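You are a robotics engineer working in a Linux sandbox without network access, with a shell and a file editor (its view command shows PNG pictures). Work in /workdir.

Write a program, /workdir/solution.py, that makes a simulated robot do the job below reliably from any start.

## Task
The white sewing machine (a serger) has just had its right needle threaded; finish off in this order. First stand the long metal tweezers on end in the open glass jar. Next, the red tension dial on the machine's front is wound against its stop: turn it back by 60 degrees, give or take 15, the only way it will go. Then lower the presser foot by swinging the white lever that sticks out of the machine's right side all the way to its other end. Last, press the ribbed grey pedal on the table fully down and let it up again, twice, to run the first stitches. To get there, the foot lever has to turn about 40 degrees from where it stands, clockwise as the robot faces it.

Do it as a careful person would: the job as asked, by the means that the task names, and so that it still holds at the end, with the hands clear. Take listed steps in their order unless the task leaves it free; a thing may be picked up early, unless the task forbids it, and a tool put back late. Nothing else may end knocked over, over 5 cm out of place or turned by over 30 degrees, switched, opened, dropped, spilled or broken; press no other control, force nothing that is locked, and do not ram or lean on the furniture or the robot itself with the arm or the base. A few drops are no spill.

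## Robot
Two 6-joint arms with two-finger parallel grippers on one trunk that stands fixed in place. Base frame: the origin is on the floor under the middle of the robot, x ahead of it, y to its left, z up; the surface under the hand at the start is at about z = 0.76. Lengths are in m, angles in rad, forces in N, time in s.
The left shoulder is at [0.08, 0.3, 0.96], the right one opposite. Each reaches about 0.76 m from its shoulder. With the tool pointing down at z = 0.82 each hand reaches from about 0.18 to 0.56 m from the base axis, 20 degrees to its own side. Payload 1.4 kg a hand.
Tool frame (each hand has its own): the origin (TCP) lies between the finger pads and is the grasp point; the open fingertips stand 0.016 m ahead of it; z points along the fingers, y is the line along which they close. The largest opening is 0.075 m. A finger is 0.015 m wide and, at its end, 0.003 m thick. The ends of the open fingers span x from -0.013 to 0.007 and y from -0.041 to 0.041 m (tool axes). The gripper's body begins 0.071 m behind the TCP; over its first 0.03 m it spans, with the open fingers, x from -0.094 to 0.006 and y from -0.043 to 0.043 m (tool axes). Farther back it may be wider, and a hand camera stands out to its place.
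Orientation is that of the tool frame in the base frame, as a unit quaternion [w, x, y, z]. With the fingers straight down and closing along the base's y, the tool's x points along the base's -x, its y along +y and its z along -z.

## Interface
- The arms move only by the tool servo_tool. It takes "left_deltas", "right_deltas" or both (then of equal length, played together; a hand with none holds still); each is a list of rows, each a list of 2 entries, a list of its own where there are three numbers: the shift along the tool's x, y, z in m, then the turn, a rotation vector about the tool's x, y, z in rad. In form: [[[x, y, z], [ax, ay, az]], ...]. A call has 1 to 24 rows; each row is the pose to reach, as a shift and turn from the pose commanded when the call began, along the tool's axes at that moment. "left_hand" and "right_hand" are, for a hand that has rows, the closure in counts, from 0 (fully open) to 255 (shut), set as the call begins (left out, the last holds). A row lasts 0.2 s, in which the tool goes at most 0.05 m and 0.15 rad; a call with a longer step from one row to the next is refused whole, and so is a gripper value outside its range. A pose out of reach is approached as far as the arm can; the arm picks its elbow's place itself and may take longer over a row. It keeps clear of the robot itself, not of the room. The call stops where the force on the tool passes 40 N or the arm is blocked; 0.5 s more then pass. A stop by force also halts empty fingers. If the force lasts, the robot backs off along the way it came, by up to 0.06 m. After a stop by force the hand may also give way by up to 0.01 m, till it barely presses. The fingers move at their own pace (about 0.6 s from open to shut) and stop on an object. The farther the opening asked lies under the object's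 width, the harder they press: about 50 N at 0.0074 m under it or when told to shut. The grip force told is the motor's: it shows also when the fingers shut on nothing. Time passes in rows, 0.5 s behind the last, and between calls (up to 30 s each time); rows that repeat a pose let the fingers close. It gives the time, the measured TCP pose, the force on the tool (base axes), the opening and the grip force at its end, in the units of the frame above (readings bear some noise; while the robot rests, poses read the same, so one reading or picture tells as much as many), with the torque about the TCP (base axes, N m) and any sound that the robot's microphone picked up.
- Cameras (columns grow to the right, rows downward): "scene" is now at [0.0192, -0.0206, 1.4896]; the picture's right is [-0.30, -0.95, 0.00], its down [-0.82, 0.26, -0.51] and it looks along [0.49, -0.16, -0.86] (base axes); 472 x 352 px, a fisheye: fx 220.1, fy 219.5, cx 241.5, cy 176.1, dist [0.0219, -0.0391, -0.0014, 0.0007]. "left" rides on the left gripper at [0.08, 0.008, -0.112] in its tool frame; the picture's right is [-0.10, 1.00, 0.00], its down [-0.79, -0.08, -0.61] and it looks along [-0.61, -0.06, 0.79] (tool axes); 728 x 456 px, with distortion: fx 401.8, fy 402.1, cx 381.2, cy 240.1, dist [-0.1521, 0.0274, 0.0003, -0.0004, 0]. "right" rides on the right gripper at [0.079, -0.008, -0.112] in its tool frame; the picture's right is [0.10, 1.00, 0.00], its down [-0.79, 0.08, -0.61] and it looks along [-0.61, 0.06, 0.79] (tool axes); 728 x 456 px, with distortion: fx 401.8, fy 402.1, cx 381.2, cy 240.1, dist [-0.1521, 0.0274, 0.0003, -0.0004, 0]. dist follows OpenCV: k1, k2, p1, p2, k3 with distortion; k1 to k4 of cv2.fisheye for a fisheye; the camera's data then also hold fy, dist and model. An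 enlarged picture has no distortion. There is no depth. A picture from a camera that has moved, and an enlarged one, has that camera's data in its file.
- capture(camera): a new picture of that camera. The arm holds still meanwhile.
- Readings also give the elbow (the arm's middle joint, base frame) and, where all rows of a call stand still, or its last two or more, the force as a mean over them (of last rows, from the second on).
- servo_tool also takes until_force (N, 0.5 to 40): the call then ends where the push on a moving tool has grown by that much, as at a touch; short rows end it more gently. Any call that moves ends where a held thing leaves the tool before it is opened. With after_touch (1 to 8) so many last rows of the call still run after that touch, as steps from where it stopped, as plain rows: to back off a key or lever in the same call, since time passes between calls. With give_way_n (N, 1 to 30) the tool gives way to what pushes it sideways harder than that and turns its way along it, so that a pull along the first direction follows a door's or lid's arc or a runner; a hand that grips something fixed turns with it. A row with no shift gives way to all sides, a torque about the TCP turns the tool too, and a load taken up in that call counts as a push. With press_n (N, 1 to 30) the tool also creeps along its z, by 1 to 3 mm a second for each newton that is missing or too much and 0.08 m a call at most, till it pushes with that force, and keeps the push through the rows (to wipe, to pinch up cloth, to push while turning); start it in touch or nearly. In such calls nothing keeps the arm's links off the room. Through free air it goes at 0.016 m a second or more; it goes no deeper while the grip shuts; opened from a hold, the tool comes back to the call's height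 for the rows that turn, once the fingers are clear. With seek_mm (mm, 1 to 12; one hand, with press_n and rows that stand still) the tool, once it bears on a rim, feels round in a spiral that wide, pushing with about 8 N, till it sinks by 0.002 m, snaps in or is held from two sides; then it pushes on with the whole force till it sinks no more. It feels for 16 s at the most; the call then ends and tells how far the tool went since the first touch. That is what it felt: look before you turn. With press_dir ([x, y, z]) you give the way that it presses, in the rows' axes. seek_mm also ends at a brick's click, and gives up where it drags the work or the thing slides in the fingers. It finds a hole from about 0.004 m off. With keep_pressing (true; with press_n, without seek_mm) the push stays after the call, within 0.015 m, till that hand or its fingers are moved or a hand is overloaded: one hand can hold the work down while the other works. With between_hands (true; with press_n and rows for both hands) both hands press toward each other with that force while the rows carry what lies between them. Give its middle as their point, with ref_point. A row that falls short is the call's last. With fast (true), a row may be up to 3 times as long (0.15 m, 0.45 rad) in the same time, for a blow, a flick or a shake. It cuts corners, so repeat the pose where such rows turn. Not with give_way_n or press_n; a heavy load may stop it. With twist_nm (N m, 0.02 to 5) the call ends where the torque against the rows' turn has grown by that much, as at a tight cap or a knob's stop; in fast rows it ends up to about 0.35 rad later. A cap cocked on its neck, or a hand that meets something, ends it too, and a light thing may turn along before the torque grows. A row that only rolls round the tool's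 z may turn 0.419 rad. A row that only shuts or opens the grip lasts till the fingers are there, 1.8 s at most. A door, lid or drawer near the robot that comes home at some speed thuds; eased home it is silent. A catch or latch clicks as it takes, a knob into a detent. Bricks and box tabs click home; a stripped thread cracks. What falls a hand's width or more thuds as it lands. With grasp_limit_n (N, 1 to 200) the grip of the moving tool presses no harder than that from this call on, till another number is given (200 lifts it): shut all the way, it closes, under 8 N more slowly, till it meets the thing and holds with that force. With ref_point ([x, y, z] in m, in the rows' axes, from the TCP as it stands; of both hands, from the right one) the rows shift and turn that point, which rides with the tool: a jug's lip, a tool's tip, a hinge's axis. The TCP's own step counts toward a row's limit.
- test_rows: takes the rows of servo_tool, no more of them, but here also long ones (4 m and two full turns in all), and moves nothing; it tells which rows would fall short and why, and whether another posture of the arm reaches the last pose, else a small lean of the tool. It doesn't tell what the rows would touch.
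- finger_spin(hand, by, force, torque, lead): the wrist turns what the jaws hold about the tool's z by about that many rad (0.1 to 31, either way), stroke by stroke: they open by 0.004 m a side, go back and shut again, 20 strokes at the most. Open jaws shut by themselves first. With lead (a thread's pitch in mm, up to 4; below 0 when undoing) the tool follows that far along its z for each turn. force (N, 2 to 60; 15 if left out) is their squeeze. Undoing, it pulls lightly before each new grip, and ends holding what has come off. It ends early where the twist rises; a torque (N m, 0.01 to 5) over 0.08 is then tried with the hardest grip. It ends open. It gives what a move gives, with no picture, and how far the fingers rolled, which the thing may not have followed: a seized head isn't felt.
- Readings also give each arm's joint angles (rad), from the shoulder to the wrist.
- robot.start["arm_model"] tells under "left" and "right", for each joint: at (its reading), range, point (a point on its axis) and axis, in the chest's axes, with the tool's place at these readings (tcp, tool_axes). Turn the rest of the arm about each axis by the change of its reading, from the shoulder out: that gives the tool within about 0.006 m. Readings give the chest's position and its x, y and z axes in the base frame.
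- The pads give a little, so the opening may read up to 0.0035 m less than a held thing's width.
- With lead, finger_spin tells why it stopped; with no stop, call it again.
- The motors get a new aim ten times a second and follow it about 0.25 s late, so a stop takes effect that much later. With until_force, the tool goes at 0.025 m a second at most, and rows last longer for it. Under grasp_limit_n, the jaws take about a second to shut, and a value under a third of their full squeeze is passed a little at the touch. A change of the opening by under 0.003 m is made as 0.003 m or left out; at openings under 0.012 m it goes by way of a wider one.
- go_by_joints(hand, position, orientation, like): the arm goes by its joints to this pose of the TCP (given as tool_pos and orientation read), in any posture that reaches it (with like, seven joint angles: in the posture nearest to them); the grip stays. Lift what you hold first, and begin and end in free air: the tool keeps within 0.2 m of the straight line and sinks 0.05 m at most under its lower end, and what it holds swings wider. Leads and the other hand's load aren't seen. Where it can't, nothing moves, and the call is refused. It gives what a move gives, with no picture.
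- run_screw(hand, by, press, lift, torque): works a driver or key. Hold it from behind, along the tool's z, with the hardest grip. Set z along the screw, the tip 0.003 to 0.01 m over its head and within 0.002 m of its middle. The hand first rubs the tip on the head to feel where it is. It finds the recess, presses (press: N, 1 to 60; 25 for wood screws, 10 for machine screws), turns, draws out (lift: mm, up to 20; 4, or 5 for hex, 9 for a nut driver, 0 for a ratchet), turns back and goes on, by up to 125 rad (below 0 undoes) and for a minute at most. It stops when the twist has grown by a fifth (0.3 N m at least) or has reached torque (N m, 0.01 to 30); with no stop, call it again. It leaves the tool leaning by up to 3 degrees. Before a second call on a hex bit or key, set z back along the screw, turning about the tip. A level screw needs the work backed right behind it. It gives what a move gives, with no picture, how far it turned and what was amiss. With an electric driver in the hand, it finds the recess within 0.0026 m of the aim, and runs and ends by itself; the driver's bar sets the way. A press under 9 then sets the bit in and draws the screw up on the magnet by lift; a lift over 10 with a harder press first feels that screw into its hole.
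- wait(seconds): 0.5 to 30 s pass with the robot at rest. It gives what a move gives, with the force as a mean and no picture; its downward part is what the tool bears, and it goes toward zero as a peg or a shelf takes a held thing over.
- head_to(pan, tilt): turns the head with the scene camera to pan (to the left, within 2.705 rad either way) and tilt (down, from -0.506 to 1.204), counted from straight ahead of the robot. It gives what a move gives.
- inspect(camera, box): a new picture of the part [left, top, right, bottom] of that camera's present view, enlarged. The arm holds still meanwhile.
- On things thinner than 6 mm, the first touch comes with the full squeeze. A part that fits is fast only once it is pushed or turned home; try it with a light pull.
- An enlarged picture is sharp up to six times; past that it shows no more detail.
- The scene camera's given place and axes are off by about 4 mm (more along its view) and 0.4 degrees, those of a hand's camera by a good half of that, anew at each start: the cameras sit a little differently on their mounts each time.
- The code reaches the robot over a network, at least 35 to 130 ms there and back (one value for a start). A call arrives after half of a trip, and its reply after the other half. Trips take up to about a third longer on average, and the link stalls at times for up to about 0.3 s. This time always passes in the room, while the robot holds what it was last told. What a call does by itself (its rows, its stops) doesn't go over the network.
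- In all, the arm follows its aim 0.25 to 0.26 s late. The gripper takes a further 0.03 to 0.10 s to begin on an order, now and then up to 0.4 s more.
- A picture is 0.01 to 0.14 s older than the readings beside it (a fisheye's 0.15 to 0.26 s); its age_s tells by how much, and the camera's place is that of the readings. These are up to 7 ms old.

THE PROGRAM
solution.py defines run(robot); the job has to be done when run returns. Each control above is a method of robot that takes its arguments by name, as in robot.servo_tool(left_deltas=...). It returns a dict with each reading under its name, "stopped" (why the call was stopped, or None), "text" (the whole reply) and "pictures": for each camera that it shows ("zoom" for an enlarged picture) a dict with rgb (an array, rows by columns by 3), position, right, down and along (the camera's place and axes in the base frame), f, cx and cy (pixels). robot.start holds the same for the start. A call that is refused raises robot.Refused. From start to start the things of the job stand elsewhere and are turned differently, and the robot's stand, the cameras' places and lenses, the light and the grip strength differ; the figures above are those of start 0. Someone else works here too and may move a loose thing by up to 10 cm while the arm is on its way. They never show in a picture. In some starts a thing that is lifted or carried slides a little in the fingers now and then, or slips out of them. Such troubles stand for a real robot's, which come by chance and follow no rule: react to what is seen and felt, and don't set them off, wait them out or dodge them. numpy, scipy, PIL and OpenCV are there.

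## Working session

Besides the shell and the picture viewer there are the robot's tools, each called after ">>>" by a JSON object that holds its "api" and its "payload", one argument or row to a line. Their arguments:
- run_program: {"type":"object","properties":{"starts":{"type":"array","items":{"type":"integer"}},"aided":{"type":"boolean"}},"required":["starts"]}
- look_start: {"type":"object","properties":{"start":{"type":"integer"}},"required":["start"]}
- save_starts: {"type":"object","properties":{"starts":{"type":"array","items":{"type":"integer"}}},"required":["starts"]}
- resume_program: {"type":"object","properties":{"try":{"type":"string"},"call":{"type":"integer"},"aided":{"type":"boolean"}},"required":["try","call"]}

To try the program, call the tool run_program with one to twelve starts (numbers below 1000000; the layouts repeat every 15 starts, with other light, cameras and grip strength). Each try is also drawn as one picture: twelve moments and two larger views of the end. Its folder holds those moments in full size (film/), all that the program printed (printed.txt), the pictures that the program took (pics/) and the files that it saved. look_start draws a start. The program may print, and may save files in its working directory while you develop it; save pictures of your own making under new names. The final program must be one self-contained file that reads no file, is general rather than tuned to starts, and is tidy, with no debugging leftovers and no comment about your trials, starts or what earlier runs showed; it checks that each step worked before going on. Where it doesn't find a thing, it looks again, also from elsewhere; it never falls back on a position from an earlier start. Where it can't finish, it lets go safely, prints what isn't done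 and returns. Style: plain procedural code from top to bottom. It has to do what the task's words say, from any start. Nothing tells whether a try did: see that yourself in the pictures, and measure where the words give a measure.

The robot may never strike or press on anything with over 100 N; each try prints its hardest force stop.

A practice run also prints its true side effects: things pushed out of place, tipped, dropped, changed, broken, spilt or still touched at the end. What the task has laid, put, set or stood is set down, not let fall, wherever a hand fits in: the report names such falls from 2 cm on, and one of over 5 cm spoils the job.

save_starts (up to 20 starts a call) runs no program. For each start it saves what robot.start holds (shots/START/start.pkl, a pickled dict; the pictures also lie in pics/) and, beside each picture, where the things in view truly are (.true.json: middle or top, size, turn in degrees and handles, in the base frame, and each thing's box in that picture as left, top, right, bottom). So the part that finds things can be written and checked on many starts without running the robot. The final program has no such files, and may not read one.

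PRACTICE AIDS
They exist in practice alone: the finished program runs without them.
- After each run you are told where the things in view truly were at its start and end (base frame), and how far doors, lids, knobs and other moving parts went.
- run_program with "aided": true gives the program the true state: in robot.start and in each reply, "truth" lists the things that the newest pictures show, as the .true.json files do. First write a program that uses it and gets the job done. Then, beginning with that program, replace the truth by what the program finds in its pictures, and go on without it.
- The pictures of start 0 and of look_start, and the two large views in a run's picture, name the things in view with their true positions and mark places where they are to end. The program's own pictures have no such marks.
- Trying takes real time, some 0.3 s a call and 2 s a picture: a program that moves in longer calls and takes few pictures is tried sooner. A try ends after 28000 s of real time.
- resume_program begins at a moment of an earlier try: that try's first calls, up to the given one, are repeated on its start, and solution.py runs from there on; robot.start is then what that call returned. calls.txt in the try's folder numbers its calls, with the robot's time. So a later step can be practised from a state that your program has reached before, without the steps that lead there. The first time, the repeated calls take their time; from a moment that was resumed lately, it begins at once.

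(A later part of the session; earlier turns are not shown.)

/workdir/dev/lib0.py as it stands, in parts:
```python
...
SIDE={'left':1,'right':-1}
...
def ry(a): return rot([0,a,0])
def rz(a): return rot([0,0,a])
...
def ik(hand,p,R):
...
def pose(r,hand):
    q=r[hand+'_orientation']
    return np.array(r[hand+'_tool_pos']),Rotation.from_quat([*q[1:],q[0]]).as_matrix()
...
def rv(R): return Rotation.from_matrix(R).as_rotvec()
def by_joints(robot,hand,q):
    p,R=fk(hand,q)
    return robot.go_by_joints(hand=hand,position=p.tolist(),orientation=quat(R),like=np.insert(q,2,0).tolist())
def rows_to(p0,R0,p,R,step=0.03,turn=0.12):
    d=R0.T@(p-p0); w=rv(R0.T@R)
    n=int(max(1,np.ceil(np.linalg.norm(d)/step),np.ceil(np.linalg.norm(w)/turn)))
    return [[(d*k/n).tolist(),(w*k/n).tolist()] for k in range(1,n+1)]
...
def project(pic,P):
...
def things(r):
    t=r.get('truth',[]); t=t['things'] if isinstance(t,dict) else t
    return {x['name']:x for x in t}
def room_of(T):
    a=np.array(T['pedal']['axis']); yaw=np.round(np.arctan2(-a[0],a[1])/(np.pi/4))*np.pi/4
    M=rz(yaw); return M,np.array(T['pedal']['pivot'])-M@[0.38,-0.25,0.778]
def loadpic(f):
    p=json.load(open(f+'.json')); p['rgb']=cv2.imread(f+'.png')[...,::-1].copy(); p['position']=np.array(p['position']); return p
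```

```bash
cd /workdir/dev && cat > common.py <<'E'
PARK=np.array([0,-0.9,2.62,0.35,np.pi/2,0])
LOG=[]
def log(*a): LOG.append(' '.join(str(x) for x in a)); open('log.txt','w').write('\n'.join(LOG))
np.set_printoptions(precision=4,suppress=True)
def look(robot,P,half):
    d=np.array(P)-[0.02,0,1.5]
    robot.head_to(pan=float(np.arctan2(d[1],d[0])),tilt=float(min(1.2,np.arctan2(-d[2],np.hypot(d[0],d[1])))))
    r=robot.capture(camera='scene'); u=project(r['pictures']['scene'],P)
    return robot.inspect(camera='scene',box=[int(u[0]-half),int(u[1]-half),int(u[0]+half),int(u[1]+half)])
def park(robot):
    r=robot.start; a={}
    for h in SIDE:
        p,R=pose(r,h); a[h+'_deltas']=[[(R.T@(np.array([0.29-p[0],0,0.09])*k/6)).tolist(),[0,0,0]] for k in range(1,7)]
    r=robot.servo_tool(**a)
    for h in SIDE: r=by_joints(robot,h,PARK)
    return r
def goto(robot,r,h,p,R,step=0.03,**kw):
    p0,R0=pose(r,h)
    r=robot.servo_tool(**{h+'_deltas':rows_to(p0,R0,p,R,step)},**kw)
    p1,R1=pose(r,h); log('goto err',(p1-p)*1000,np.degrees(rv(R1@R.T)),r['stopped'],r[h+'_ft_force'],r[h+'_wrist_torque'],r[h+'_finger_gap'])
    return r
def extra(r): return [l for l in r['text'].split('\n') if not l.startswith(('left','right','chest','head','time'))]
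FWD=ry(np.pi/2)
E
cat > e2.py <<'E'
def run(robot):
    h='right'; T=things(robot.start); M,o=room_of(T)
    r=park(robot)
    dial=o+M@[0.589,-0.022,1.026]
    R=M@FWD@rz(np.radians(-90))
    r=by_joints(robot,h,ik(h,dial-M@[0.11,0,0],R)); log(pose(r,h)[0]-dial,extra(r))
    robot.capture(camera=h)
    look(robot,dial-M@[0.16,0,0],40)
    r=goto(robot,r,h,dial-M@[0.04,0,0],R,right_hand=150)
    robot.capture(camera=h)
    robot.inspect(camera=h,box=[260,110,500,290])
    look(robot,dial-M@[0.04,0,0],25)
    r=goto(robot,r,h,dial-M@[0.04,0,0],R,right_hand=255)
    r=robot.wait(seconds=1); log(r[h+'_finger_gap'])
    robot.inspect(camera=h,box=[260,110,500,290])
    r=goto(robot,r,h,dial-M@[0.08,0,0],R,right_hand=0)
    lever=o+M@[0.663,-0.164,0.964]
    R=M@FWD@rz(np.radians(0))
    r=goto(robot,r,h,lever-M@[0.16,0.06,0],R)
    r=goto(robot,r,h,lever-M@[0.07,0.06,0],R)
    robot.capture(camera=h)
    R=M@rz(0.9)@FWD@rz(np.radians(-90))
    r=goto(robot,r,h,lever-M@[0.07,0.08,0],R)
    robot.capture(camera=h)
    R=M@FWD@rz(np.radians(-90))
    r=goto(robot,r,h,lever-M@[0.07,0.06,0],R)
    robot.capture(camera=h)
    look(robot,lever,25)
E
cat lib0.py common.py e2.py > ../solution.py
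```

```text
(no output)
```

>>> {"api": "run_program", "payload": {
  "starts": [9],
  "aided": true
}}

```text
start 9: the program ran to its end; ended at 27 s after 28 calls; force stops 0; side effects: none; picture: runs/006_start9/film.png
truly, at the start (base frame, m): tweezers middle [0.302, -0.257, 0.764], turned -126.0 degrees; button jar middle [0.353, -0.055, 0.809], turned -30.0 degrees; foot lever middle [0.662, -0.158, 0.951], turned to 36.0 degrees (shut -8.0, open 36.0); pedal middle [0.442, -0.25, 0.797], turned to -0.0 degrees (shut 0.0, open 12.0); foot control middle [0.442, -0.25, 0.769], turned -90.0 degrees; woven swatch middle [0.44, 0.369, 0.761], its own corners [[0.374, 0.409, 0.761], [0.38, 0.324, 0.761], [0.505, 0.33, 0.761], [0.499, 0.414, 0.761]], 100% lying open; serger plug middle [0.435, -0.435, 0.801], turned -90.0 degrees; tweezer leg middle [0.302, -0.247, 0.764], turned to -0.0 degrees (shut 0.0, open 5.0); woven swatch middle [0.445, 0.484, 0.761], its own corners [[0.386, 0.533, 0.761], [0.379, 0.449, 0.761], [0.503, 0.435, 0.761], [0.51, 0.519, 0.761]], 100% lying open; pin dish middle [0.595, 0.322, 0.771], turned -90.0 degrees; serger cord middle [0.644, -0.31, 0.792]; front cover middle [0.517, -0.08, 0.786], turned to 90.0 degrees (shut 0.0, open 90.0); lint brush middle [0.571, 0.469, 0.765], turned -85.0 degrees; needle pack middle [0.635, 0.4, 0.763], turned -96.0 degrees; foot control cord middle [0.667, -0.238, 0.788]; thread cone middle [0.662, -0.429, 0.84], turned -20.0 degrees
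truly, at the end (base frame, m): tweezers middle [0.302, -0.257, 0.764], turned -126.0 degrees; button jar middle [0.353, -0.055, 0.809], turned -30.0 degrees; foot lever middle [0.662, -0.158, 0.951], turned to 36.0 degrees (shut -8.0, open 36.0); pedal middle [0.442, -0.25, 0.797], turned to -0.0 degrees (shut 0.0, open 12.0); stitch width dial middle [0.694, -0.139, 0.959], turned to 0.0 degrees (shut -60.0, open 60.0); blue tension dial middle [0.591, -0.101, 1.026], turned to -0.0 degrees (shut -60.0, open 60.0); stitch length dial middle [0.666, -0.137, 0.89], turned to 0.0 degrees (shut -60.0, open 60.0); yellow tension dial middle [0.591, -0.075, 1.026], turned to -0.0 degrees (shut -60.0, open 60.0); looper air button middle [0.614, -0.085, 0.86], slid to -0.0 (shut 0.0, open 0.002); handwheel middle [0.732, -0.145, 0.875], turned to 0.0 degrees (shut 0.0, open 360.0); green tension dial middle [0.591, -0.048, 1.026], turned to -0.0 degrees (shut -60.0, open 60.0); differential feed dial middle [0.666, -0.139, 0.815], turned to 0.0 degrees (shut -60.0, open 60.0); foot control cord middle [0.667, -0.238, 0.788]; serger cord middle [0.644, -0.31, 0.792]; looper fine-tuning knob middle [0.649, -0.035, 0.878], turned to -0.0 degrees (shut -90.0, open 50.0); threading lever middle [0.596, -0.05, 0.823], turned to -0.0 degrees (shut 0.0, open 80.0)
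truly, parts that move: foot lever turns from -8 (shut) to 36 (open) degrees: 36 at the start, 36 to 36 on the way, 36 at the end; pedal turns from 0 (shut) to 12 (open) degrees: -0 at the start, -0 to -0 on the way, -0 at the end; tweezer leg turns from 0 (shut) to 5 (open) degrees: -0 at the start, -0 to -0 on the way, -0 at the end; front cover turns from 0 (shut) to 90 (open) degrees: 90 at the start, 90 to 90 on the way, 90 at the end; looper air button slides from 0 (shut) to 2 (open) mm: -0 at the start, -0 to -0 on the way, -0 at the end; needle bar slides from 0 (shut) to 25 (open) mm: 0 at the start, 0 to 0 on the way, 0 at the end; feed dog slides from -3 (shut) to 3 (open) mm: 0 at the start, 0 to 0 on the way, 0 at the end; presser foot slides from -1 (shut) to 5 (open) mm: 5 at the start, 5 to 5 on the way, 5 at the end
```

```bash
cd /workdir; cat > dev/mont.py <<'E'
import sys,cv2,numpy as np
# usage: mont.py out height cols gain files...
out,H,C,g=sys.argv[1],int(sys.argv[2]),int(sys.argv[3]),float(sys.argv[4]); ims=[]
for f in sys.argv[5:]:
    im=cv2.imread(f); im=cv2.resize(im,(int(im.shape[1]*H/im.shape[0]),H),interpolation=cv2.INTER_AREA)
    im=(255*(im/255.)**g).astype(np.uint8)
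    p=f.split('/'); cv2.putText(im,(p[-3].split('start')[-1]+':' if len(p)>2 else '')+p[-1][:-4],(3,14),0,0.45,(0,255,255),1); ims.append(im)
rows=[np.hstack(ims[i:i+C]) for i in range(0,len(ims),C)]; W=max(r.shape[1] for r in rows)
cv2.imwrite(out,np.vstack([np.pad(r,((0,0),(0,W-r.shape[1]),(0,0))) for r in rows]))
E
cat runs/006_start9/log.txt; echo; python3 dev/mont.py /tmp/a.png 400 3 0.7 $(ls runs/006_start9/pics/*.png | grep -v scene | grep -v 000_)
```

```text
[-0.1108 -0.0012  0.0015] []
goto err [-2.1  0.1  2.8] [ 0.4013 -0.5159 -0.172 ] None [-4.4, -4.7, 1.0] [0.1, -0.07, -0.1] 0.0304
goto err [ 0.3  1.6 -0.7] [-0.4013  0.172  -0.2866] None [-3.0, -3.3, 0.9] [0.02, -0.05, -0.03] 0.0
0.0
goto err [  4.5   1.1 -10.1] [-1.2604  1.0312  0.4583] None [4.8, 5.0, -1.9] [-0.06, 0.06, 0.08] 0.0749
goto err [-0.5  0.  -1.5] [ 0.2431  0.     -0.4052] None [1.2, 2.1, 1.1] [-0.11, 0.15, -0.05] 0.0749
goto err [-3.2  0.4  9.3] [ 0.7293 -1.6207 -0.081 ] None [-6.2, -1.1, 1.8] [0.02, -0.12, -0.03] 0.0749
goto err [  0.   -1.  -11.2] [0.254  1.7136 0.2056] None [-1.4, 0.7, -3.5] [0.05, -0.05, -0.05] 0.0749
goto err [ 0.2 -0.3 11.1] [ 0.172  -1.433   0.2866] None [-4.2, -1.8, 2.7] [-0.03, -0.05, 0.1] 0.0749
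```

View /tmp/a.png

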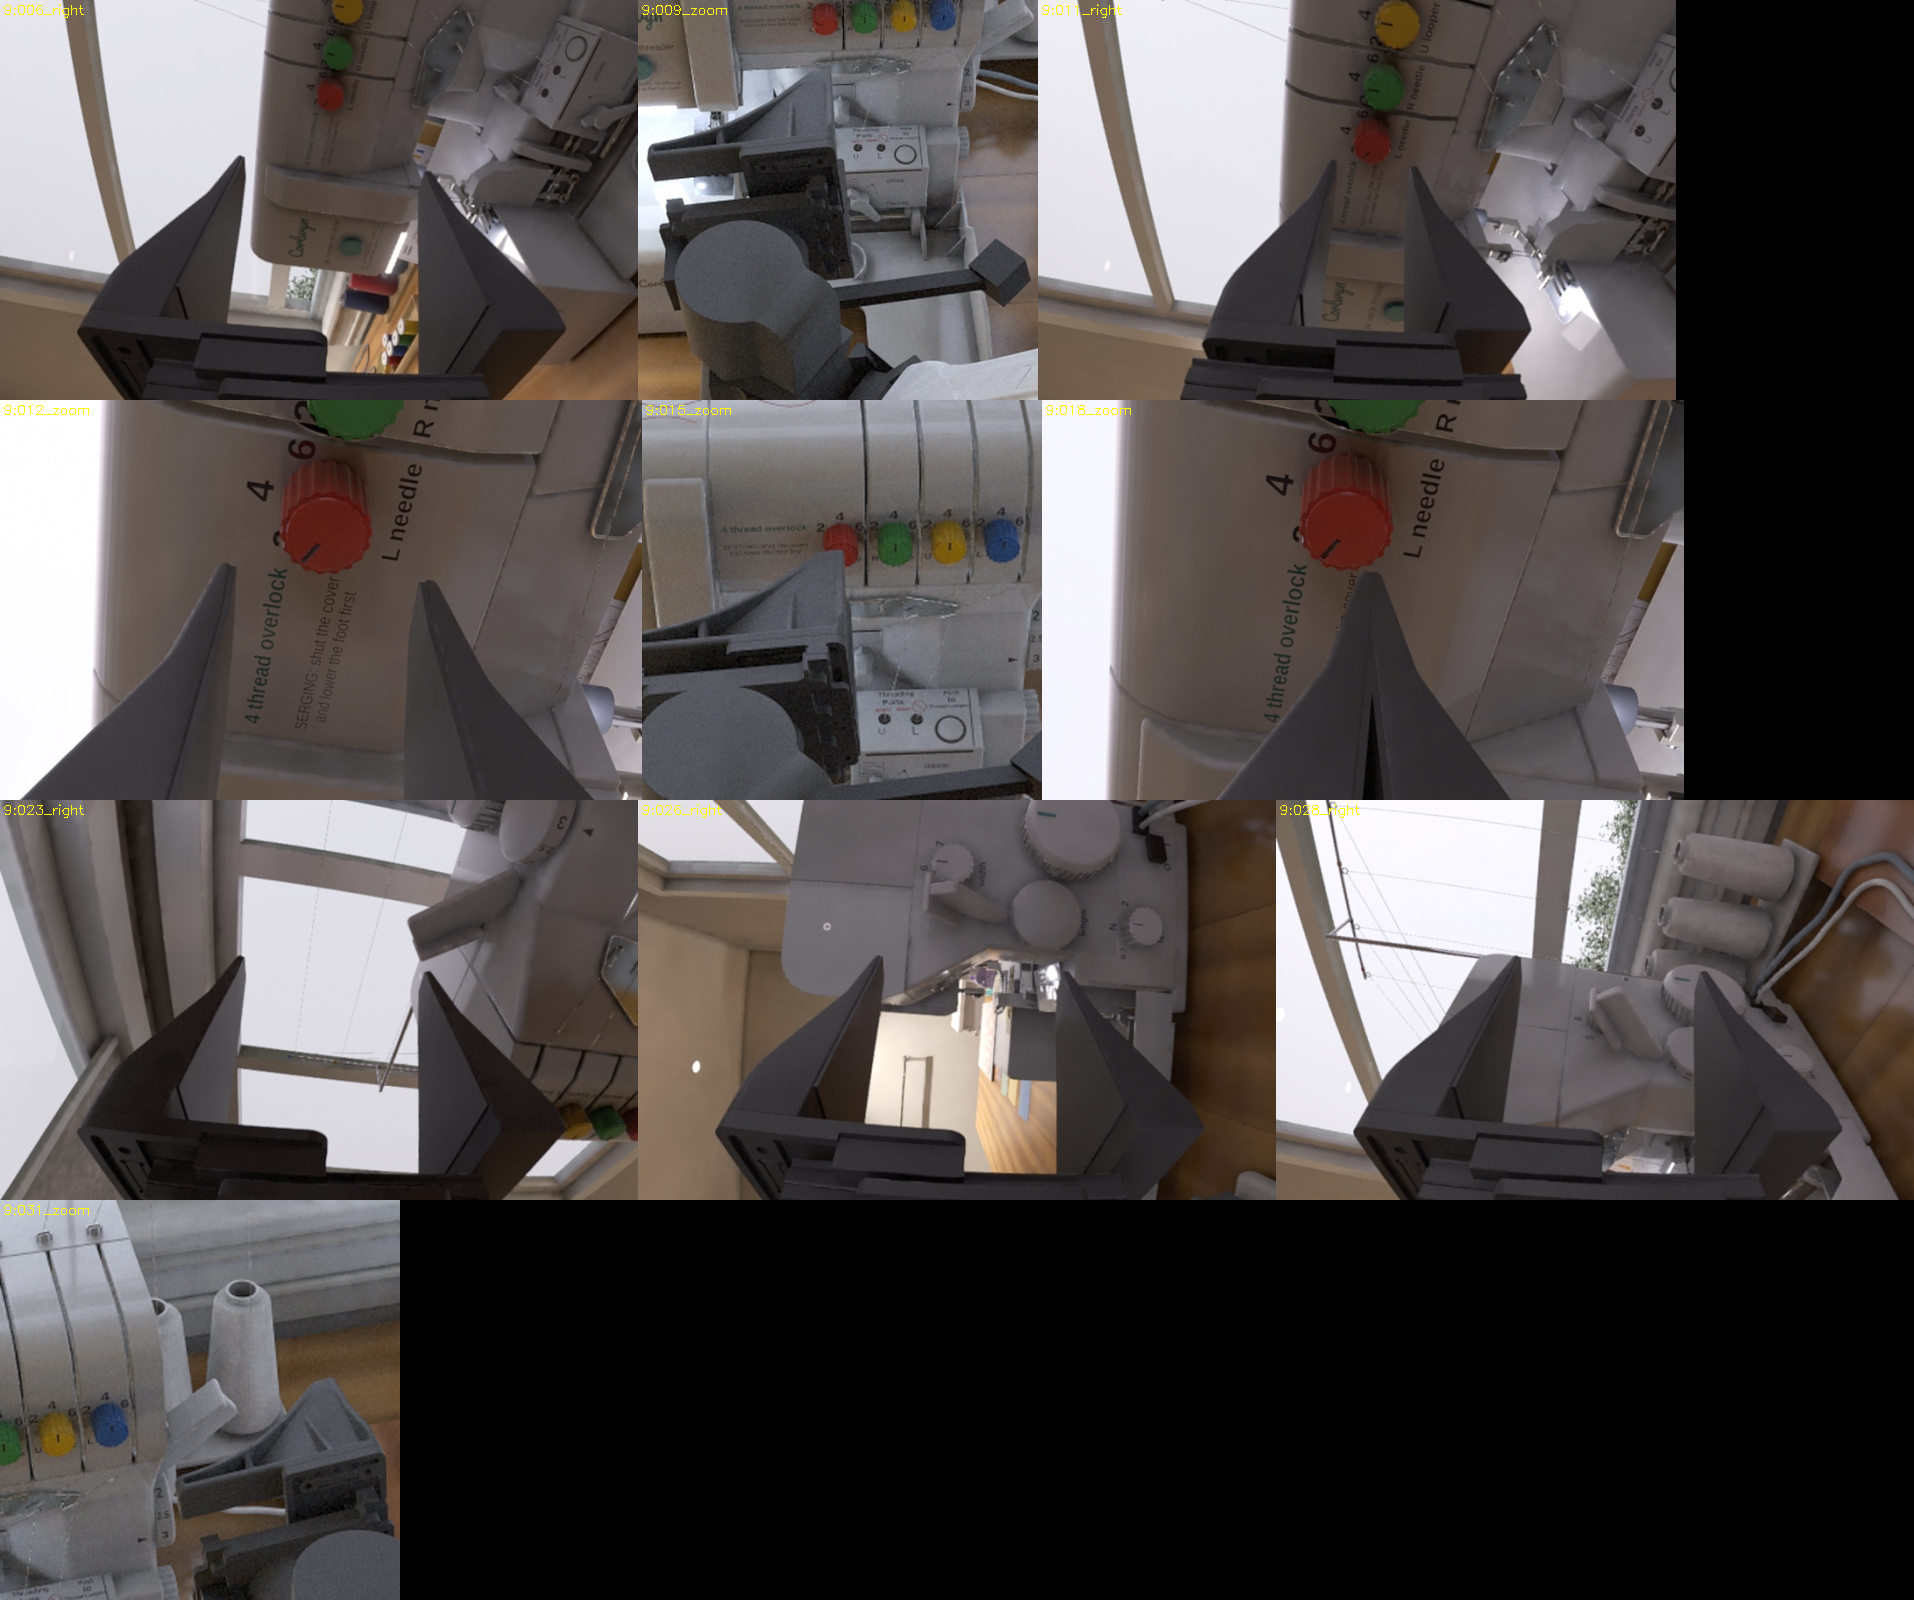

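```bash
cd /workdir
cat > /tmp/t.py <<'E'
import sys; sys.path.insert(0,'/workdir/dev')
from lib0 import *
def box(im,pic,lo,hi,M,o,col,sc):
    c=np.array([[x,y,z] for x in(lo[0],hi[0]) for y in(lo[1],hi[1]) for z in(lo[2],hi[2])])
    for i in range(8):
        for b in(1,2,4):
            if not i&b:
                P=np.linspace(c[i],c[i|b],20)@M.T+o; u=(project(pic,P)+.5)*sc
                cv2.polylines(im,[u.astype(np.int32)],False,col,1,cv2.LINE_AA)
B=[([.598,-.13,.76],[.8,.16,1.08]),([.50,.03,.76],[.6,.16,.87]),([.41,-.135,.78],[.6,-.05,.81]),([.39,-.48,.76],[.48,-.39,.825]),([.11,-.5,.759],[.9,.6,.76])]
out=[]
for f in ('runs/005_start8/pics/006_scene','runs/005_start13/pics/008_scene','runs/005_start10/pics/008_scene','runs/005_start2/pics/006_scene'):
    pic=loadpic('/workdir/'+f); M,o=room_of(json.load(open('/workdir/'+f.split('/pics')[0]+'/log.json'))['T'])
    im=cv2.resize(pic['rgb'][...,::-1],None,fx=2.2,fy=2.2,interpolation=cv2.INTER_CUBIC); im=(255*(im/255.)**.6).astype(np.uint8)
    for lo,hi in B: box(im,pic,lo,hi,M,o,(0,255,0),2.2)
    box(im,pic,[-.1,-.38,.892],[.13,.38,.893],np.eye(3),0,(0,0,255),2.2)
    out.append(im[150:750,150:950])
cv2.imwrite('/tmp/a.png',np.vstack([np.hstack(out[:2]),np.hstack(out[2:])]))
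E
python3 /tmp/t.py
```

```text
(no output)
```

View /tmp/a.png

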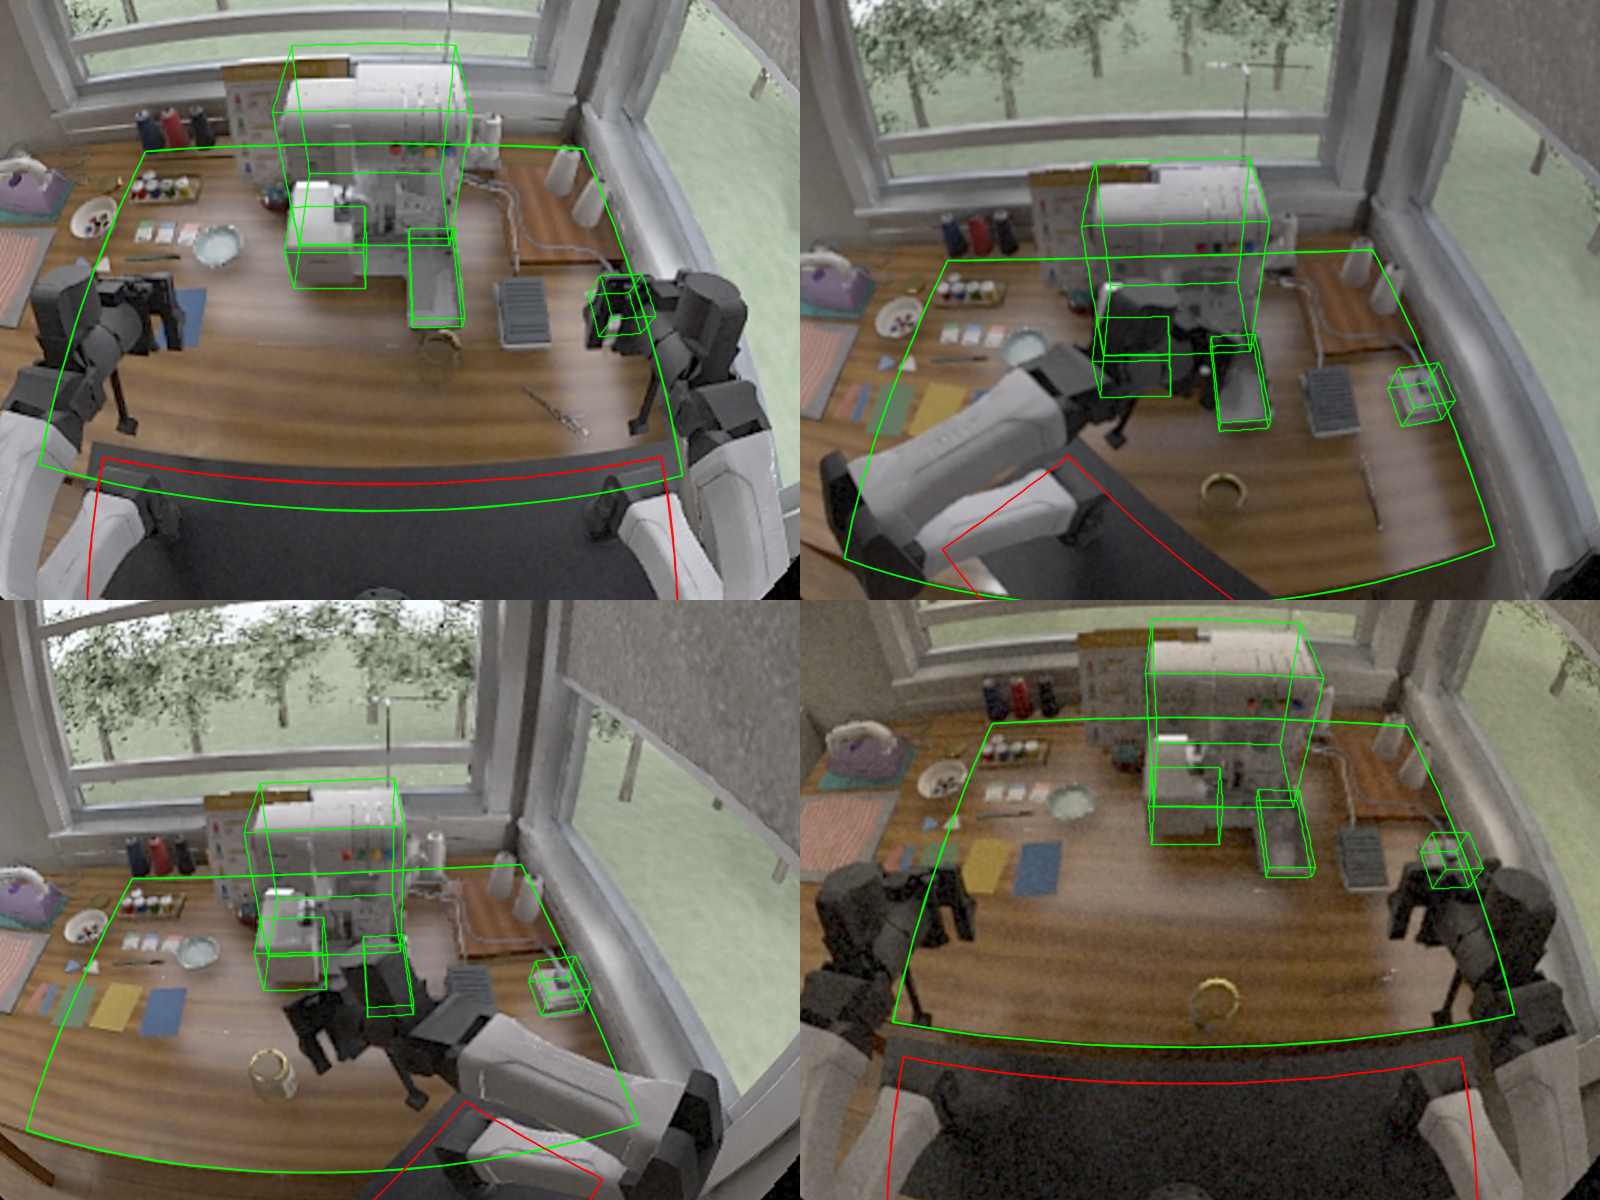

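```bash
cd /workdir/dev
cat > p1_head.py <<'E'
"""Finish off at the serger: tweezers into the jar, red dial back, foot lever down, pedal twice.

The head camera finds the things; the hand cameras and touch do the fine work, since the arms'
readings are a few millimetres and degrees off.
"""
import cv2
import numpy as np
from scipy.optimize import least_squares
from scipy.spatial.transform import Rotation

UP = np.array([0.0, 0.0, 1.0])
TABLE = 0.76

# The arms: link lengths, joint ranges and balls (x, y, z, radius in tool axes) that cover a hand.
SIDE = {"left": 1, "right": -1}
UPPER_ARM, FOREARM, WRIST, FOREARM_BEND = 0.264, 0.2523, 0.074, 0.240
WRIST_TO_TCP = np.array([0.044, 0.0, 0.165])
JOINT_LOW = np.array([-2.58, -1.535, 0.035, -1.535, 0.035, -2.059])
JOINT_HIGH = np.array([3.01, 2.059, 3.054, 1.535, 3.106, 2.059])
FOLDED = np.array([0.0, -0.9, 2.62, 0.35, np.pi / 2, 0.0])
FINGER_BALLS = np.array([[0, 0, 0.005, 0.012], [-0.012, 0, -0.022, 0.02]])
HAND_BALLS = np.array([
    [-0.025, 0, -0.05, 0.028], [-0.07, 0, -0.062, 0.02], [-0.044, 0.022, -0.085, 0.036],
    [-0.044, -0.022, -0.085, 0.036], [-0.044, 0, -0.125, 0.035], [-0.044, 0, -0.165, 0.05],
    [0.035, 0, -0.125, 0.014], [0.088, 0, -0.12, 0.022]])
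FINGERTIP = 0.016
ROBOT_BOXES = [([-0.11, -0.40, 0.865], [0.155, 0.40, 0.895]), ([-0.12, -0.05, 0.0], [-0.02, 0.05, 1.6])]

# The serger in its own axes: from the red dial's face, x into the machine, y to the left, z up.
DIAL_HEIGHT = 0.266
DIAL_RADIUS, DIAL_LENGTH = 0.0088, 0.014
DIAL_PLACES = {"red": 0.0, "green": -0.0263, "yellow": -0.0527, "blue": -0.079}
LEVER_PIVOT = np.array([0.079, -0.113, -0.102])
LEVER_UP, LEVER_DOWN = np.radians(36), np.radians(80)
MACHINE_BOXES = [
    ([0.0, -0.11, -0.27], [0.35, 0.19, 0.06]),          # body
    ([0.05, -0.135, -0.27], [0.35, 0.0, -0.045]),       # knobs and handwheel on its side
    ([-0.09, 0.045, -0.27], [0.02, 0.19, -0.15]),       # bed
    ([-0.18, -0.115, -0.27], [0.02, -0.025, -0.215]),   # open front cover
    ([-0.07, -0.115, -0.27], [0.02, 0.05, -0.21]),
    ([-0.2, -0.46, -0.27], [-0.1, -0.365, -0.2]),       # socket
    ([0.04, -0.48, -0.27], [0.35, -0.36, -0.12]),       # thread cones
    ([-1.5, -1.0, -1.0], [1.0, -0.48, 1.0])]            # window side

TWEEZERS_LENGTH = 0.15
JAR_RADIUS, JAR_HEIGHT, JAR_FLOOR, RIM_RADIUS = 0.036, 0.098, 0.007, 0.030

now = {}      # the newest readings
world = {}    # what has been found so far


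E
cat > p2_geom.py <<'E'
# ---------------------------------------------------------------- geometry

def unit(v):
    return np.asarray(v, float) / np.linalg.norm(v)


def turn(vector):
    return Rotation.from_rotvec(vector).as_matrix()


def turn_about(axis, angles):
    return turn(np.multiply.outer(angles, np.eye(3)[axis]))


def turn_between(axes_from, axes_to):
    return Rotation.from_matrix(axes_from.T @ axes_to).as_rotvec()


def level(angle):
    return np.array([np.cos(angle), np.sin(angle), 0.0])


def at_machine(point):
    return world["dial"] + np.asarray(point) @ world["axes"].T


def arm_places(hand, q):
    """Shoulder, elbow, both wrist joints, TCP and tool axes for one or many sets of joint angles."""
    s = SIDE[hand]
    q = np.moveaxis(np.asarray(q, float), -1, 0)
    yaw = turn_about(2, -s * q[0])
    shoulder = np.array([0.06, 0.3 * s, 0.96]) + 0.02 * yaw[..., 0]
    elbow = shoulder + UPPER_ARM * (yaw @ turn_about(1, q[1]))[..., 2]
    wrist = elbow + FOREARM * (yaw @ turn_about(1, q[1] + q[2] - FOREARM_BEND))[..., 2]
    pitched = yaw @ turn_about(1, q[1] + q[2] + q[3])
    knuckle = wrist + WRIST * pitched[..., 2]
    axes = pitched @ turn_about(0, -s * (q[4] - np.pi / 2)) @ turn_about(2, -s * q[5])
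    return shoulder, elbow, wrist, knuckle, knuckle + axes @ WRIST_TO_TCP, axes


def joints_for(hand, tcp, axes):
    """Joint angles that give this pose, or None where it is out of reach."""
    s = SIDE[hand]
    knuckle = tcp - axes @ WRIST_TO_TCP - [0.06, 0.3 * s, 0.96]
    yaw = np.arctan2(knuckle[1], knuckle[0])
    local = turn_about(2, -yaw) @ axes
    pitch = np.arctan2(local[0, 2], local[2, 2]) % (2 * np.pi)
    out = np.hypot(knuckle[0], knuckle[1]) - 0.02 - WRIST * np.sin(pitch)
    high = knuckle[2] - WRIST * np.cos(pitch)
    cos_elbow = (out ** 2 + high ** 2 - UPPER_ARM ** 2 - FOREARM ** 2) / (2 * UPPER_ARM * FOREARM)
    if abs(cos_elbow) > 0.975:
        return None
    elbow = np.arccos(cos_elbow)
    lean = np.arctan2(out, high) - np.arctan2(FOREARM * np.sin(elbow), UPPER_ARM + FOREARM * cos_elbow)
    q = np.array([-s * yaw, lean, elbow + FOREARM_BEND, pitch - lean - elbow - FOREARM_BEND,
                  np.pi / 2 + s * np.arcsin(np.clip(local[1, 2], -1, 1)), -s * np.arctan2(local[1, 0], local[1, 1])])
    return q if joint_room(q) > 0 else None


def joint_room(q):
    return min(np.min(q - JOINT_LOW), np.min(JOINT_HIGH - q))


def arm_balls(hand, q, tool_balls):
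    """Middles and radii of balls that cover the arm; the tool's balls come first."""
    shoulder, elbow, wrist, _, tcp, axes = arm_places(hand, np.atleast_2d(q))
    tool = tcp[:, None] + np.einsum("nij,kj->nki", axes, tool_balls[:, :3])
    share = np.linspace(0, 1, 6)[None, :, None]
    forearm = wrist[:, None] + share * (elbow - wrist)[:, None]
    upper_arm = elbow[:, None] + share[:, 1:] * (shoulder - elbow)[:, None]
    radii = np.r_[tool_balls[:, 3], 0.045, [0.038] * 4, 0.05, [0.035] * 4, 0.05]
    return np.concatenate([tool, forearm, upper_arm], axis=1), radii


def box_distance(points, low, high):
    outside = np.maximum(np.array(low) - points, points - np.array(high))
    return np.linalg.norm(np.maximum(outside, 0), axis=-1) + np.minimum(outside.max(axis=-1), 0)


def clearance(hand, q, tool_balls):
    """The least room between the arm at these joint angles and all that is known to be about."""
    balls, radii = arm_balls(hand, q, tool_balls)
    count = len(tool_balls)
    room = [balls[..., 2] - TABLE]
    local = (balls - world["dial"]) @ world["axes"]
    room += [box_distance(local, low, high) for low, high in MACHINE_BOXES]
    if "pedal" in world:
        local = (balls - world["pedal"][0]) @ world["pedal"][1]
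        room.append(box_distance(local, [-0.07, -0.047, -0.05], [0.07, 0.047, 0.018]))
    if "jar" in world:
        top = world["jar"][2] + (0.05 if world.get("jar_filled") else 0.0)
        aside = np.linalg.norm(balls[..., :2] - world["jar"][:2], axis=-1) - JAR_RADIUS
        aside -= 0.02 * bool(world.get("jar_filled"))
        room.append(box_distance(np.stack([aside, balls[..., 2]], axis=-1), [-1, 0], [0, top]))
    least = (np.min(room, axis=0) - radii).min()
    for low, high in ROBOT_BOXES:
        least = min(least, (box_distance(balls[:, :-2], low, high) - radii[:-2]).min())
    own = np.linalg.norm(balls[:, :count, None] - balls[:, None, count + 3:], axis=-1)
    least = min(least, (own - radii[:count, None] - radii[count + 3:]).min())
    other = "left" if hand == "right" else "right"
    others, other_radii = arm_balls(other, joints(other), np.vstack([FINGER_BALLS, HAND_BALLS]))
    between = np.linalg.norm(balls[:, :, None] - others[0], axis=-1) - radii[:, None] - other_radii
    return min(least, between.min())


def pose_room(hand, poses, tool_balls=HAND_BALLS):
    """How comfortable a series of poses is: above 0 it can be done, from 1 on with ease."""
    qs = [joints_for(hand, *pose) for pose in poses]
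    if any(q is None for q in qs):
        return -1.0
    return min(min(joint_room(q) - 0.04 for q in qs) / 0.2, (clearance(hand, qs, tool_balls) - 0.008) / 0.025, 1.0)


def joint_line(q_from, q_to):
    return np.linspace(q_from, q_to, int(np.abs(q_to - q_from).max() / 0.04) + 2)


def free_way(hand, q_from, q_to, tool_balls):
    """Joint angles along a way through free air, by one stop-over if need be; None if there is none."""
    ends = min(clearance(hand, q_from, tool_balls), clearance(hand, q_to, tool_balls))
    need = min(0.025, ends - 0.004)
    direct = joint_line(q_from, q_to)
    if clearance(hand, direct, tool_balls) >= need:
        return direct
    chance = np.random.default_rng(0)
    stops = (q_from + chance.random((600, 1)) * (q_to - q_from)
             + chance.normal(size=(600, 6)) * chance.random((600, 1)) * 0.8)
    lengths = np.linalg.norm(stops - q_from, axis=1) + np.linalg.norm(stops - q_to, axis=1)
    for stop in stops[np.argsort(lengths)]:
        if joint_room(stop) > 0.1 and stop[2] > 0.5 and clearance(hand, stop, tool_balls) >= need:
            way = np.vstack([joint_line(q_from, stop), joint_line(stop, q_to)[1:]])
            if clearance(hand, way, tool_balls) >= need:
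                return way
    return None


E
cat > p3_move.py <<'E'
# ---------------------------------------------------------------- moving

def call(control, **arguments):
    reply = control(**arguments)
    now.update(reply)
    return reply


def pose(hand):
    w, x, y, z = now[hand + "_orientation"]
    return np.array(now[hand + "_tool_pos"]), Rotation.from_quat([x, y, z, w]).as_matrix()


def joints(hand):
    return np.delete(np.array(now[hand + "_joint angles"], float), 2)


def force(hand):
    return np.array(now[hand + "_ft_force"])


def play(robot, hand, poses, start=None, **options):
    """One call through these poses, which are counted from `start` (the present pose if left out)."""
    tcp, axes = start or pose(hand)
    rows = [[(axes.T @ (p - tcp)).tolist(), turn_between(axes, a).tolist()] for p, a in poses]
    return call(robot.servo_tool, **{hand + "_deltas": rows}, **options)


def line(start, end, step):
    spin = turn_between(start[1], end[1])
    count = int(np.clip(np.ceil(max(np.linalg.norm(end[0] - start[0]) / step, np.linalg.norm(spin) / 0.1)), 1, 24))
    return [(start[0] + (end[0] - start[0]) * k / count, start[1] @ turn(spin * k / count))
            for k in range(1, count + 1)]


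def move(robot, hand, tcp, axes, step=0.02, **options):
    return play(robot, hand, line(pose(hand), (tcp, axes), step), **options)


def settle(robot, hand, tcp, axes, within=0.002, step=0.02):
    """Go straight to a pose, adding what is missing until the sticking joints have got there."""
    for _ in range(12):
        here, turned = pose(hand)
        if np.linalg.norm(tcp - here) < within and np.linalg.norm(turn_between(turned, axes)) < 10 * within + 0.01:
            return
        if move(robot, hand, tcp, axes, step)["stopped"] and np.linalg.norm(tcp - pose(hand)[0]) > 0.02:
            raise RuntimeError(f"the {hand} arm was stopped: {now['stopped']}")


def set_opening(robot, hand, opening, **options):
    closure = int(round(255 * (1 - opening / 0.075)))
    return play(robot, hand, [pose(hand)] * 4, **{hand + "_hand": closure}, **options)


def travel(robot, hand, q_to, load=()):
    """Go through free air to these joint angles; `load` holds balls that cover what the hand carries."""
    way = free_way(hand, joints(hand), q_to, np.vstack([FINGER_BALLS, HAND_BALLS, *load]))
    if way is None:
        raise RuntimeError(f"no free way for the {hand} arm")
    poses = list(zip(*arm_places(hand, way)[4:]))
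    rows = [poses[0]]
    for previous, coming in zip(poses[1:], poses[2:]):
        if np.linalg.norm(coming[0] - rows[-1][0]) > 0.04 or np.linalg.norm(turn_between(rows[-1][1], coming[1])) > 0.13:
            rows.append(previous)
    rows.append(poses[-1])
    for first in range(0, len(rows) - 1, 24):
        if play(robot, hand, rows[first + 1:first + 25], start=rows[first])["stopped"]:
            raise RuntimeError(f"the {hand} arm was stopped: {now['stopped']}")
    settle(robot, hand, *poses[-1], within=0.008)


E
cat > p5_plan.py <<'E'
def grip_axes(along, facing, tilt):
    """Tool axes for gripping something level that runs `along` from the fingers, to their `facing` side of x."""
    z = -UP * np.cos(tilt) + along * np.sin(tilt)
    x = facing * (along * np.cos(tilt) + UP * np.sin(tilt))
    return np.column_stack([x, np.cross(z, x), z])


def pick_poses(end, along, facing, tilt):
    """The pose over the tweezers and the one that takes them by this end, the fingertips on the table."""
    axes = grip_axes(along, facing, tilt)
    tcp = end + along * GRIP_FROM_END - axes @ [0, 0, FINGERTIP - 0.004]
    tcp[2] = TABLE + FINGERTIP * np.cos(tilt) + 0.005 * np.sin(tilt)
    return [(tcp + UP * rise, axes) for rise in (0.13, 0.06, 0.0)]


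def place_poses(tip, along, heading, lean):
    """Poses that hold the tip (tool axes) over the jar, in its mouth and on its floor."""
    down = -UP * np.cos(lean) - level(heading) * np.sin(lean)
    ahead = level(heading) * np.cos(lean) - UP * np.sin(lean)
    fingers = unit(UP - along * along[2])
    axes = np.column_stack([down, ahead, np.cross(down, ahead)]) @ np.array([along, fingers, np.cross(along, fingers)])
    middle = world["jar"] - UP * 0.03
    return [(middle + down * depth / np.cos(lean) - axes @ tip, axes)
            for depth in (-0.06, 0.0, JAR_HEIGHT - JAR_FLOOR - 0.03)]


def plan_place(hand, tip, along):
    """The best way to stand what the hand holds in the jar: its worth and its poses."""
    best = (-1.0, None)
    for heading in np.radians(np.arange(0, 360, 15)):
        for lean in np.radians([0, 12]):
            poses = place_poses(tip, along, heading, lean)
            room = pose_room(hand, poses)
            if room > 0:
                worth = room + 0.5 * jar_in_view(hand, poses[0]) - 0.3 * lean
                best = max(best, (worth, poses), key=lambda choice: choice[0])
    return best


def jar_in_view(hand, hand_pose):
    """The share of the jar's rim that the head camera sees past the arm."""
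    rim = world["jar"] + RIM_RADIUS * np.array([level(a) for a in np.arange(12) * np.pi / 6])
    balls, radii = arm_balls(hand, joints_for(hand, *hand_pose), np.vstack([FINGER_BALLS, HAND_BALLS]))
    return 1 - hidden(np.array([0.01, 0, 1.49]), rim, balls[0], radii + 0.005).mean()


def hidden(eye, points, balls, radii):
    rays = points - eye
    reach = np.linalg.norm(rays, axis=-1, keepdims=True)
    ahead = (rays / reach) @ (balls - eye).T
    return ((np.sum((balls - eye) ** 2, axis=1) - ahead ** 2 < radii ** 2) & (ahead > 0) & (ahead < reach)).any(axis=-1)


def plan_pick(joint, along):
    """Choose the hand and the grip with which the tweezers can be both taken and stood in the jar."""
    choices = []
    for hand in SIDE:
        for facing, tilt in ((1, 0.3), (1, 0.1), (-1, 0.45), (-1, 0.2)):
            for tips_down in (True, False):
                end, way = (joint, along) if tips_down else (joint + along * TWEEZERS_LENGTH, -along)
                poses = pick_poses(end, way, facing, tilt)
                room = pose_room(hand, poses)
                if room > 0:
                    tcp, axes = poses[-1]
                    worth, _ = plan_place(hand, axes.T @ (end + way * TWEEZERS_LENGTH - tcp), axes.T @ way)
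                    if worth > 0:
                        choices.append((min(room + 0.5, worth) + 0.8 * tips_down, hand, facing, tilt, tips_down, room, worth))
    return sorted(choices, reverse=True)

GRIP_FROM_END = 0.022
E
cat > layouts.py <<'E'
import json,glob
def layouts():
    out={}
    for s in range(15):
        T={t['name']:t for t in json.load(open(f'/workdir/shots/{s}/pics/000_scene.true.json'))['things']}
        for f in glob.glob(f'/workdir/runs/005_start{s}/log.json'): T.update(json.load(open(f))['T'])
        if s==4 and 'tweezers' not in T: T['tweezers']={'centre':[0.0,-0.56,0.764],'yaw':-90}
        out[s]=T
    return out
def set_truth(T):
    a=np.array(T['pedal']['axis']); yaw=np.round(np.arctan2(-a[0],a[1])/(np.pi/4))*np.pi/4
    M=turn_about(2,yaw); o=np.array(T['pedal']['pivot'])-M@[0.38,-0.25,0.778]
    world.update(axes=M,dial=o+M@[0.584,-0.022,1.026],pedal=(np.array(T['pedal']['centre']),M),jar=np.r_[T['button jar']['centre'][:2],0.858])
def true_tweezers(T):
    u=level(np.radians(T['tweezers']['yaw'])); return np.array(T['tweezers']['centre'])-u*0.075,u
E
cat p1_head.py p2_geom.py p3_move.py p5_plan.py layouts.py - > /tmp/t.py <<'E'
import time
for h in SIDE: now[h+'_joint angles']=np.insert(FOLDED,2,0)
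for s,T in layouts().items():
    set_truth(T); t=time.time(); c=plan_pick(*true_tweezers(T))
    print(s,round(time.time()-t,1),len(c),[(x[1][0],x[2],x[3],int(x[4]),round(float(x[5]),1),round(float(x[6]),1)) for x in c[:3]])
E
python3 /tmp/t.py
```

```text
0 0.1 6 [('r', -1, 0.45, 1, 1.0, 1.2), ('r', 1, 0.1, 0, 1.0, 1.5), ('r', -1, 0.2, 1, 1.0, 0.6)]
1 0.1 5 [('r', 1, 0.1, 1, 0.2, 1.4), ('r', 1, 0.1, 0, 1.0, 1.4), ('r', 1, 0.3, 0, 0.8, 1.5)]
2 0.1 7 [('r', 1, 0.1, 1, 1.0, 1.4), ('r', 1, 0.3, 1, 0.8, 1.5), ('r', -1, 0.2, 1, 1.0, 0.6)]
3 0.1 2 [('r', 1, 0.3, 1, 0.8, 1.5), ('r', 1, 0.1, 1, 0.7, 1.5)]
4 0.0 0 []
5 0.1 3 [('r', 1, 0.1, 1, 1.0, 1.5), ('r', 1, 0.3, 1, 0.8, 1.5), ('r', -1, 0.45, 1, 1.0, 0.1)]
6 0.1 3 [('r', -1, 0.45, 1, 0.5, 1.2), ('r', 1, 0.1, 0, 1.0, 1.5), ('r', -1, 0.2, 1, 1.0, 0.6)]
7 0.0 0 []
8 0.0 1 [('r', 1, 0.1, 1, 0.1, 1.5)]
9 0.1 4 [('r', 1, 0.1, 0, 0.5, 1.5), ('r', -1, 0.45, 0, 0.3, 1.2), ('r', 1, 0.3, 0, 0.3, 1.5)]
10 0.1 5 [('r', 1, 0.1, 1, 1.0, 1.5), ('r', 1, 0.3, 1, 0.8, 1.5), ('r', -1, 0.45, 1, 1.0, 1.2)]
11 0.0 2 [('r', -1, 0.45, 1, 1.0, 1.2), ('r', -1, 0.2, 1, 1.0, 0.6)]
12 0.2 8 [('l', -1, 0.45, 1, 0.8, 1.2), ('r', 1, 0.1, 1, 0.4, 1.5), ('r', 1, 0.3, 1, 0.3, 1.5)]
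13 0.1 7 [('l', 1, 0.1, 1, 0.9, 1.4), ('l', 1, 0.3, 1, 0.8, 1.4), ('r', -1, 0.45, 1, 1.0, 1.2)]
14 0.1 5 [('r', 1, 0.3, 1, 0.8, 1.5), ('r', -1, 0.45, 1, 1.0, 1.2), ('r', 1, 0.1, 1, 0.4, 1.4)]
```

```bash
cd /workdir/dev && cat p1_head.py p2_geom.py p3_move.py p5_plan.py layouts.py - > /tmp/t.py <<'E'
import sys; sys.path.insert(0,'/workdir/dev')
import lib0
out=[]
for f,hp in (('006_start9/pics/009_zoom','006_start9/pics/006_right'),('006_start9/pics/031_zoom','006_start9/pics/028_right'),('005_start2/pics/012_zoom',None),('005_start8/pics/012_zoom',None)):
    pic=lib0.loadpic('/workdir/runs/'+f)
    if hp:
        h=lib0.loadpic('/workdir/runs/'+hp); C=np.array([[0.10,1,0],[-0.79,0.08,-0.61],[-0.61,0.06,0.79]])
        R=Rotation.from_matrix(lib0.axes(h).T@C).as_matrix(); p=h['position']-R@[0.079,-0.008,-0.112]; q=joints_for('right',p,R)
    else: q=FOLDED+[0,0,-.011,.012,0,0]
    b,r=arm_balls('right',q,np.vstack([FINGER_BALLS,HAND_BALLS]))
    im=(255*(pic['rgb'][...,::-1]/255.)**.5).astype(np.uint8).copy()
    for c,rr in zip(b[0],r):
        u=lib0.project(pic,c); cv2.circle(im,tuple(u.astype(int)),int(rr*pic['f']/np.linalg.norm(c-pic['position'])),(0,255,0),1)
    out.append(im)
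cv2.imwrite('/tmp/a.png',np.hstack(out))
E
python3 /tmp/t.py
```

```text
(no output)
```

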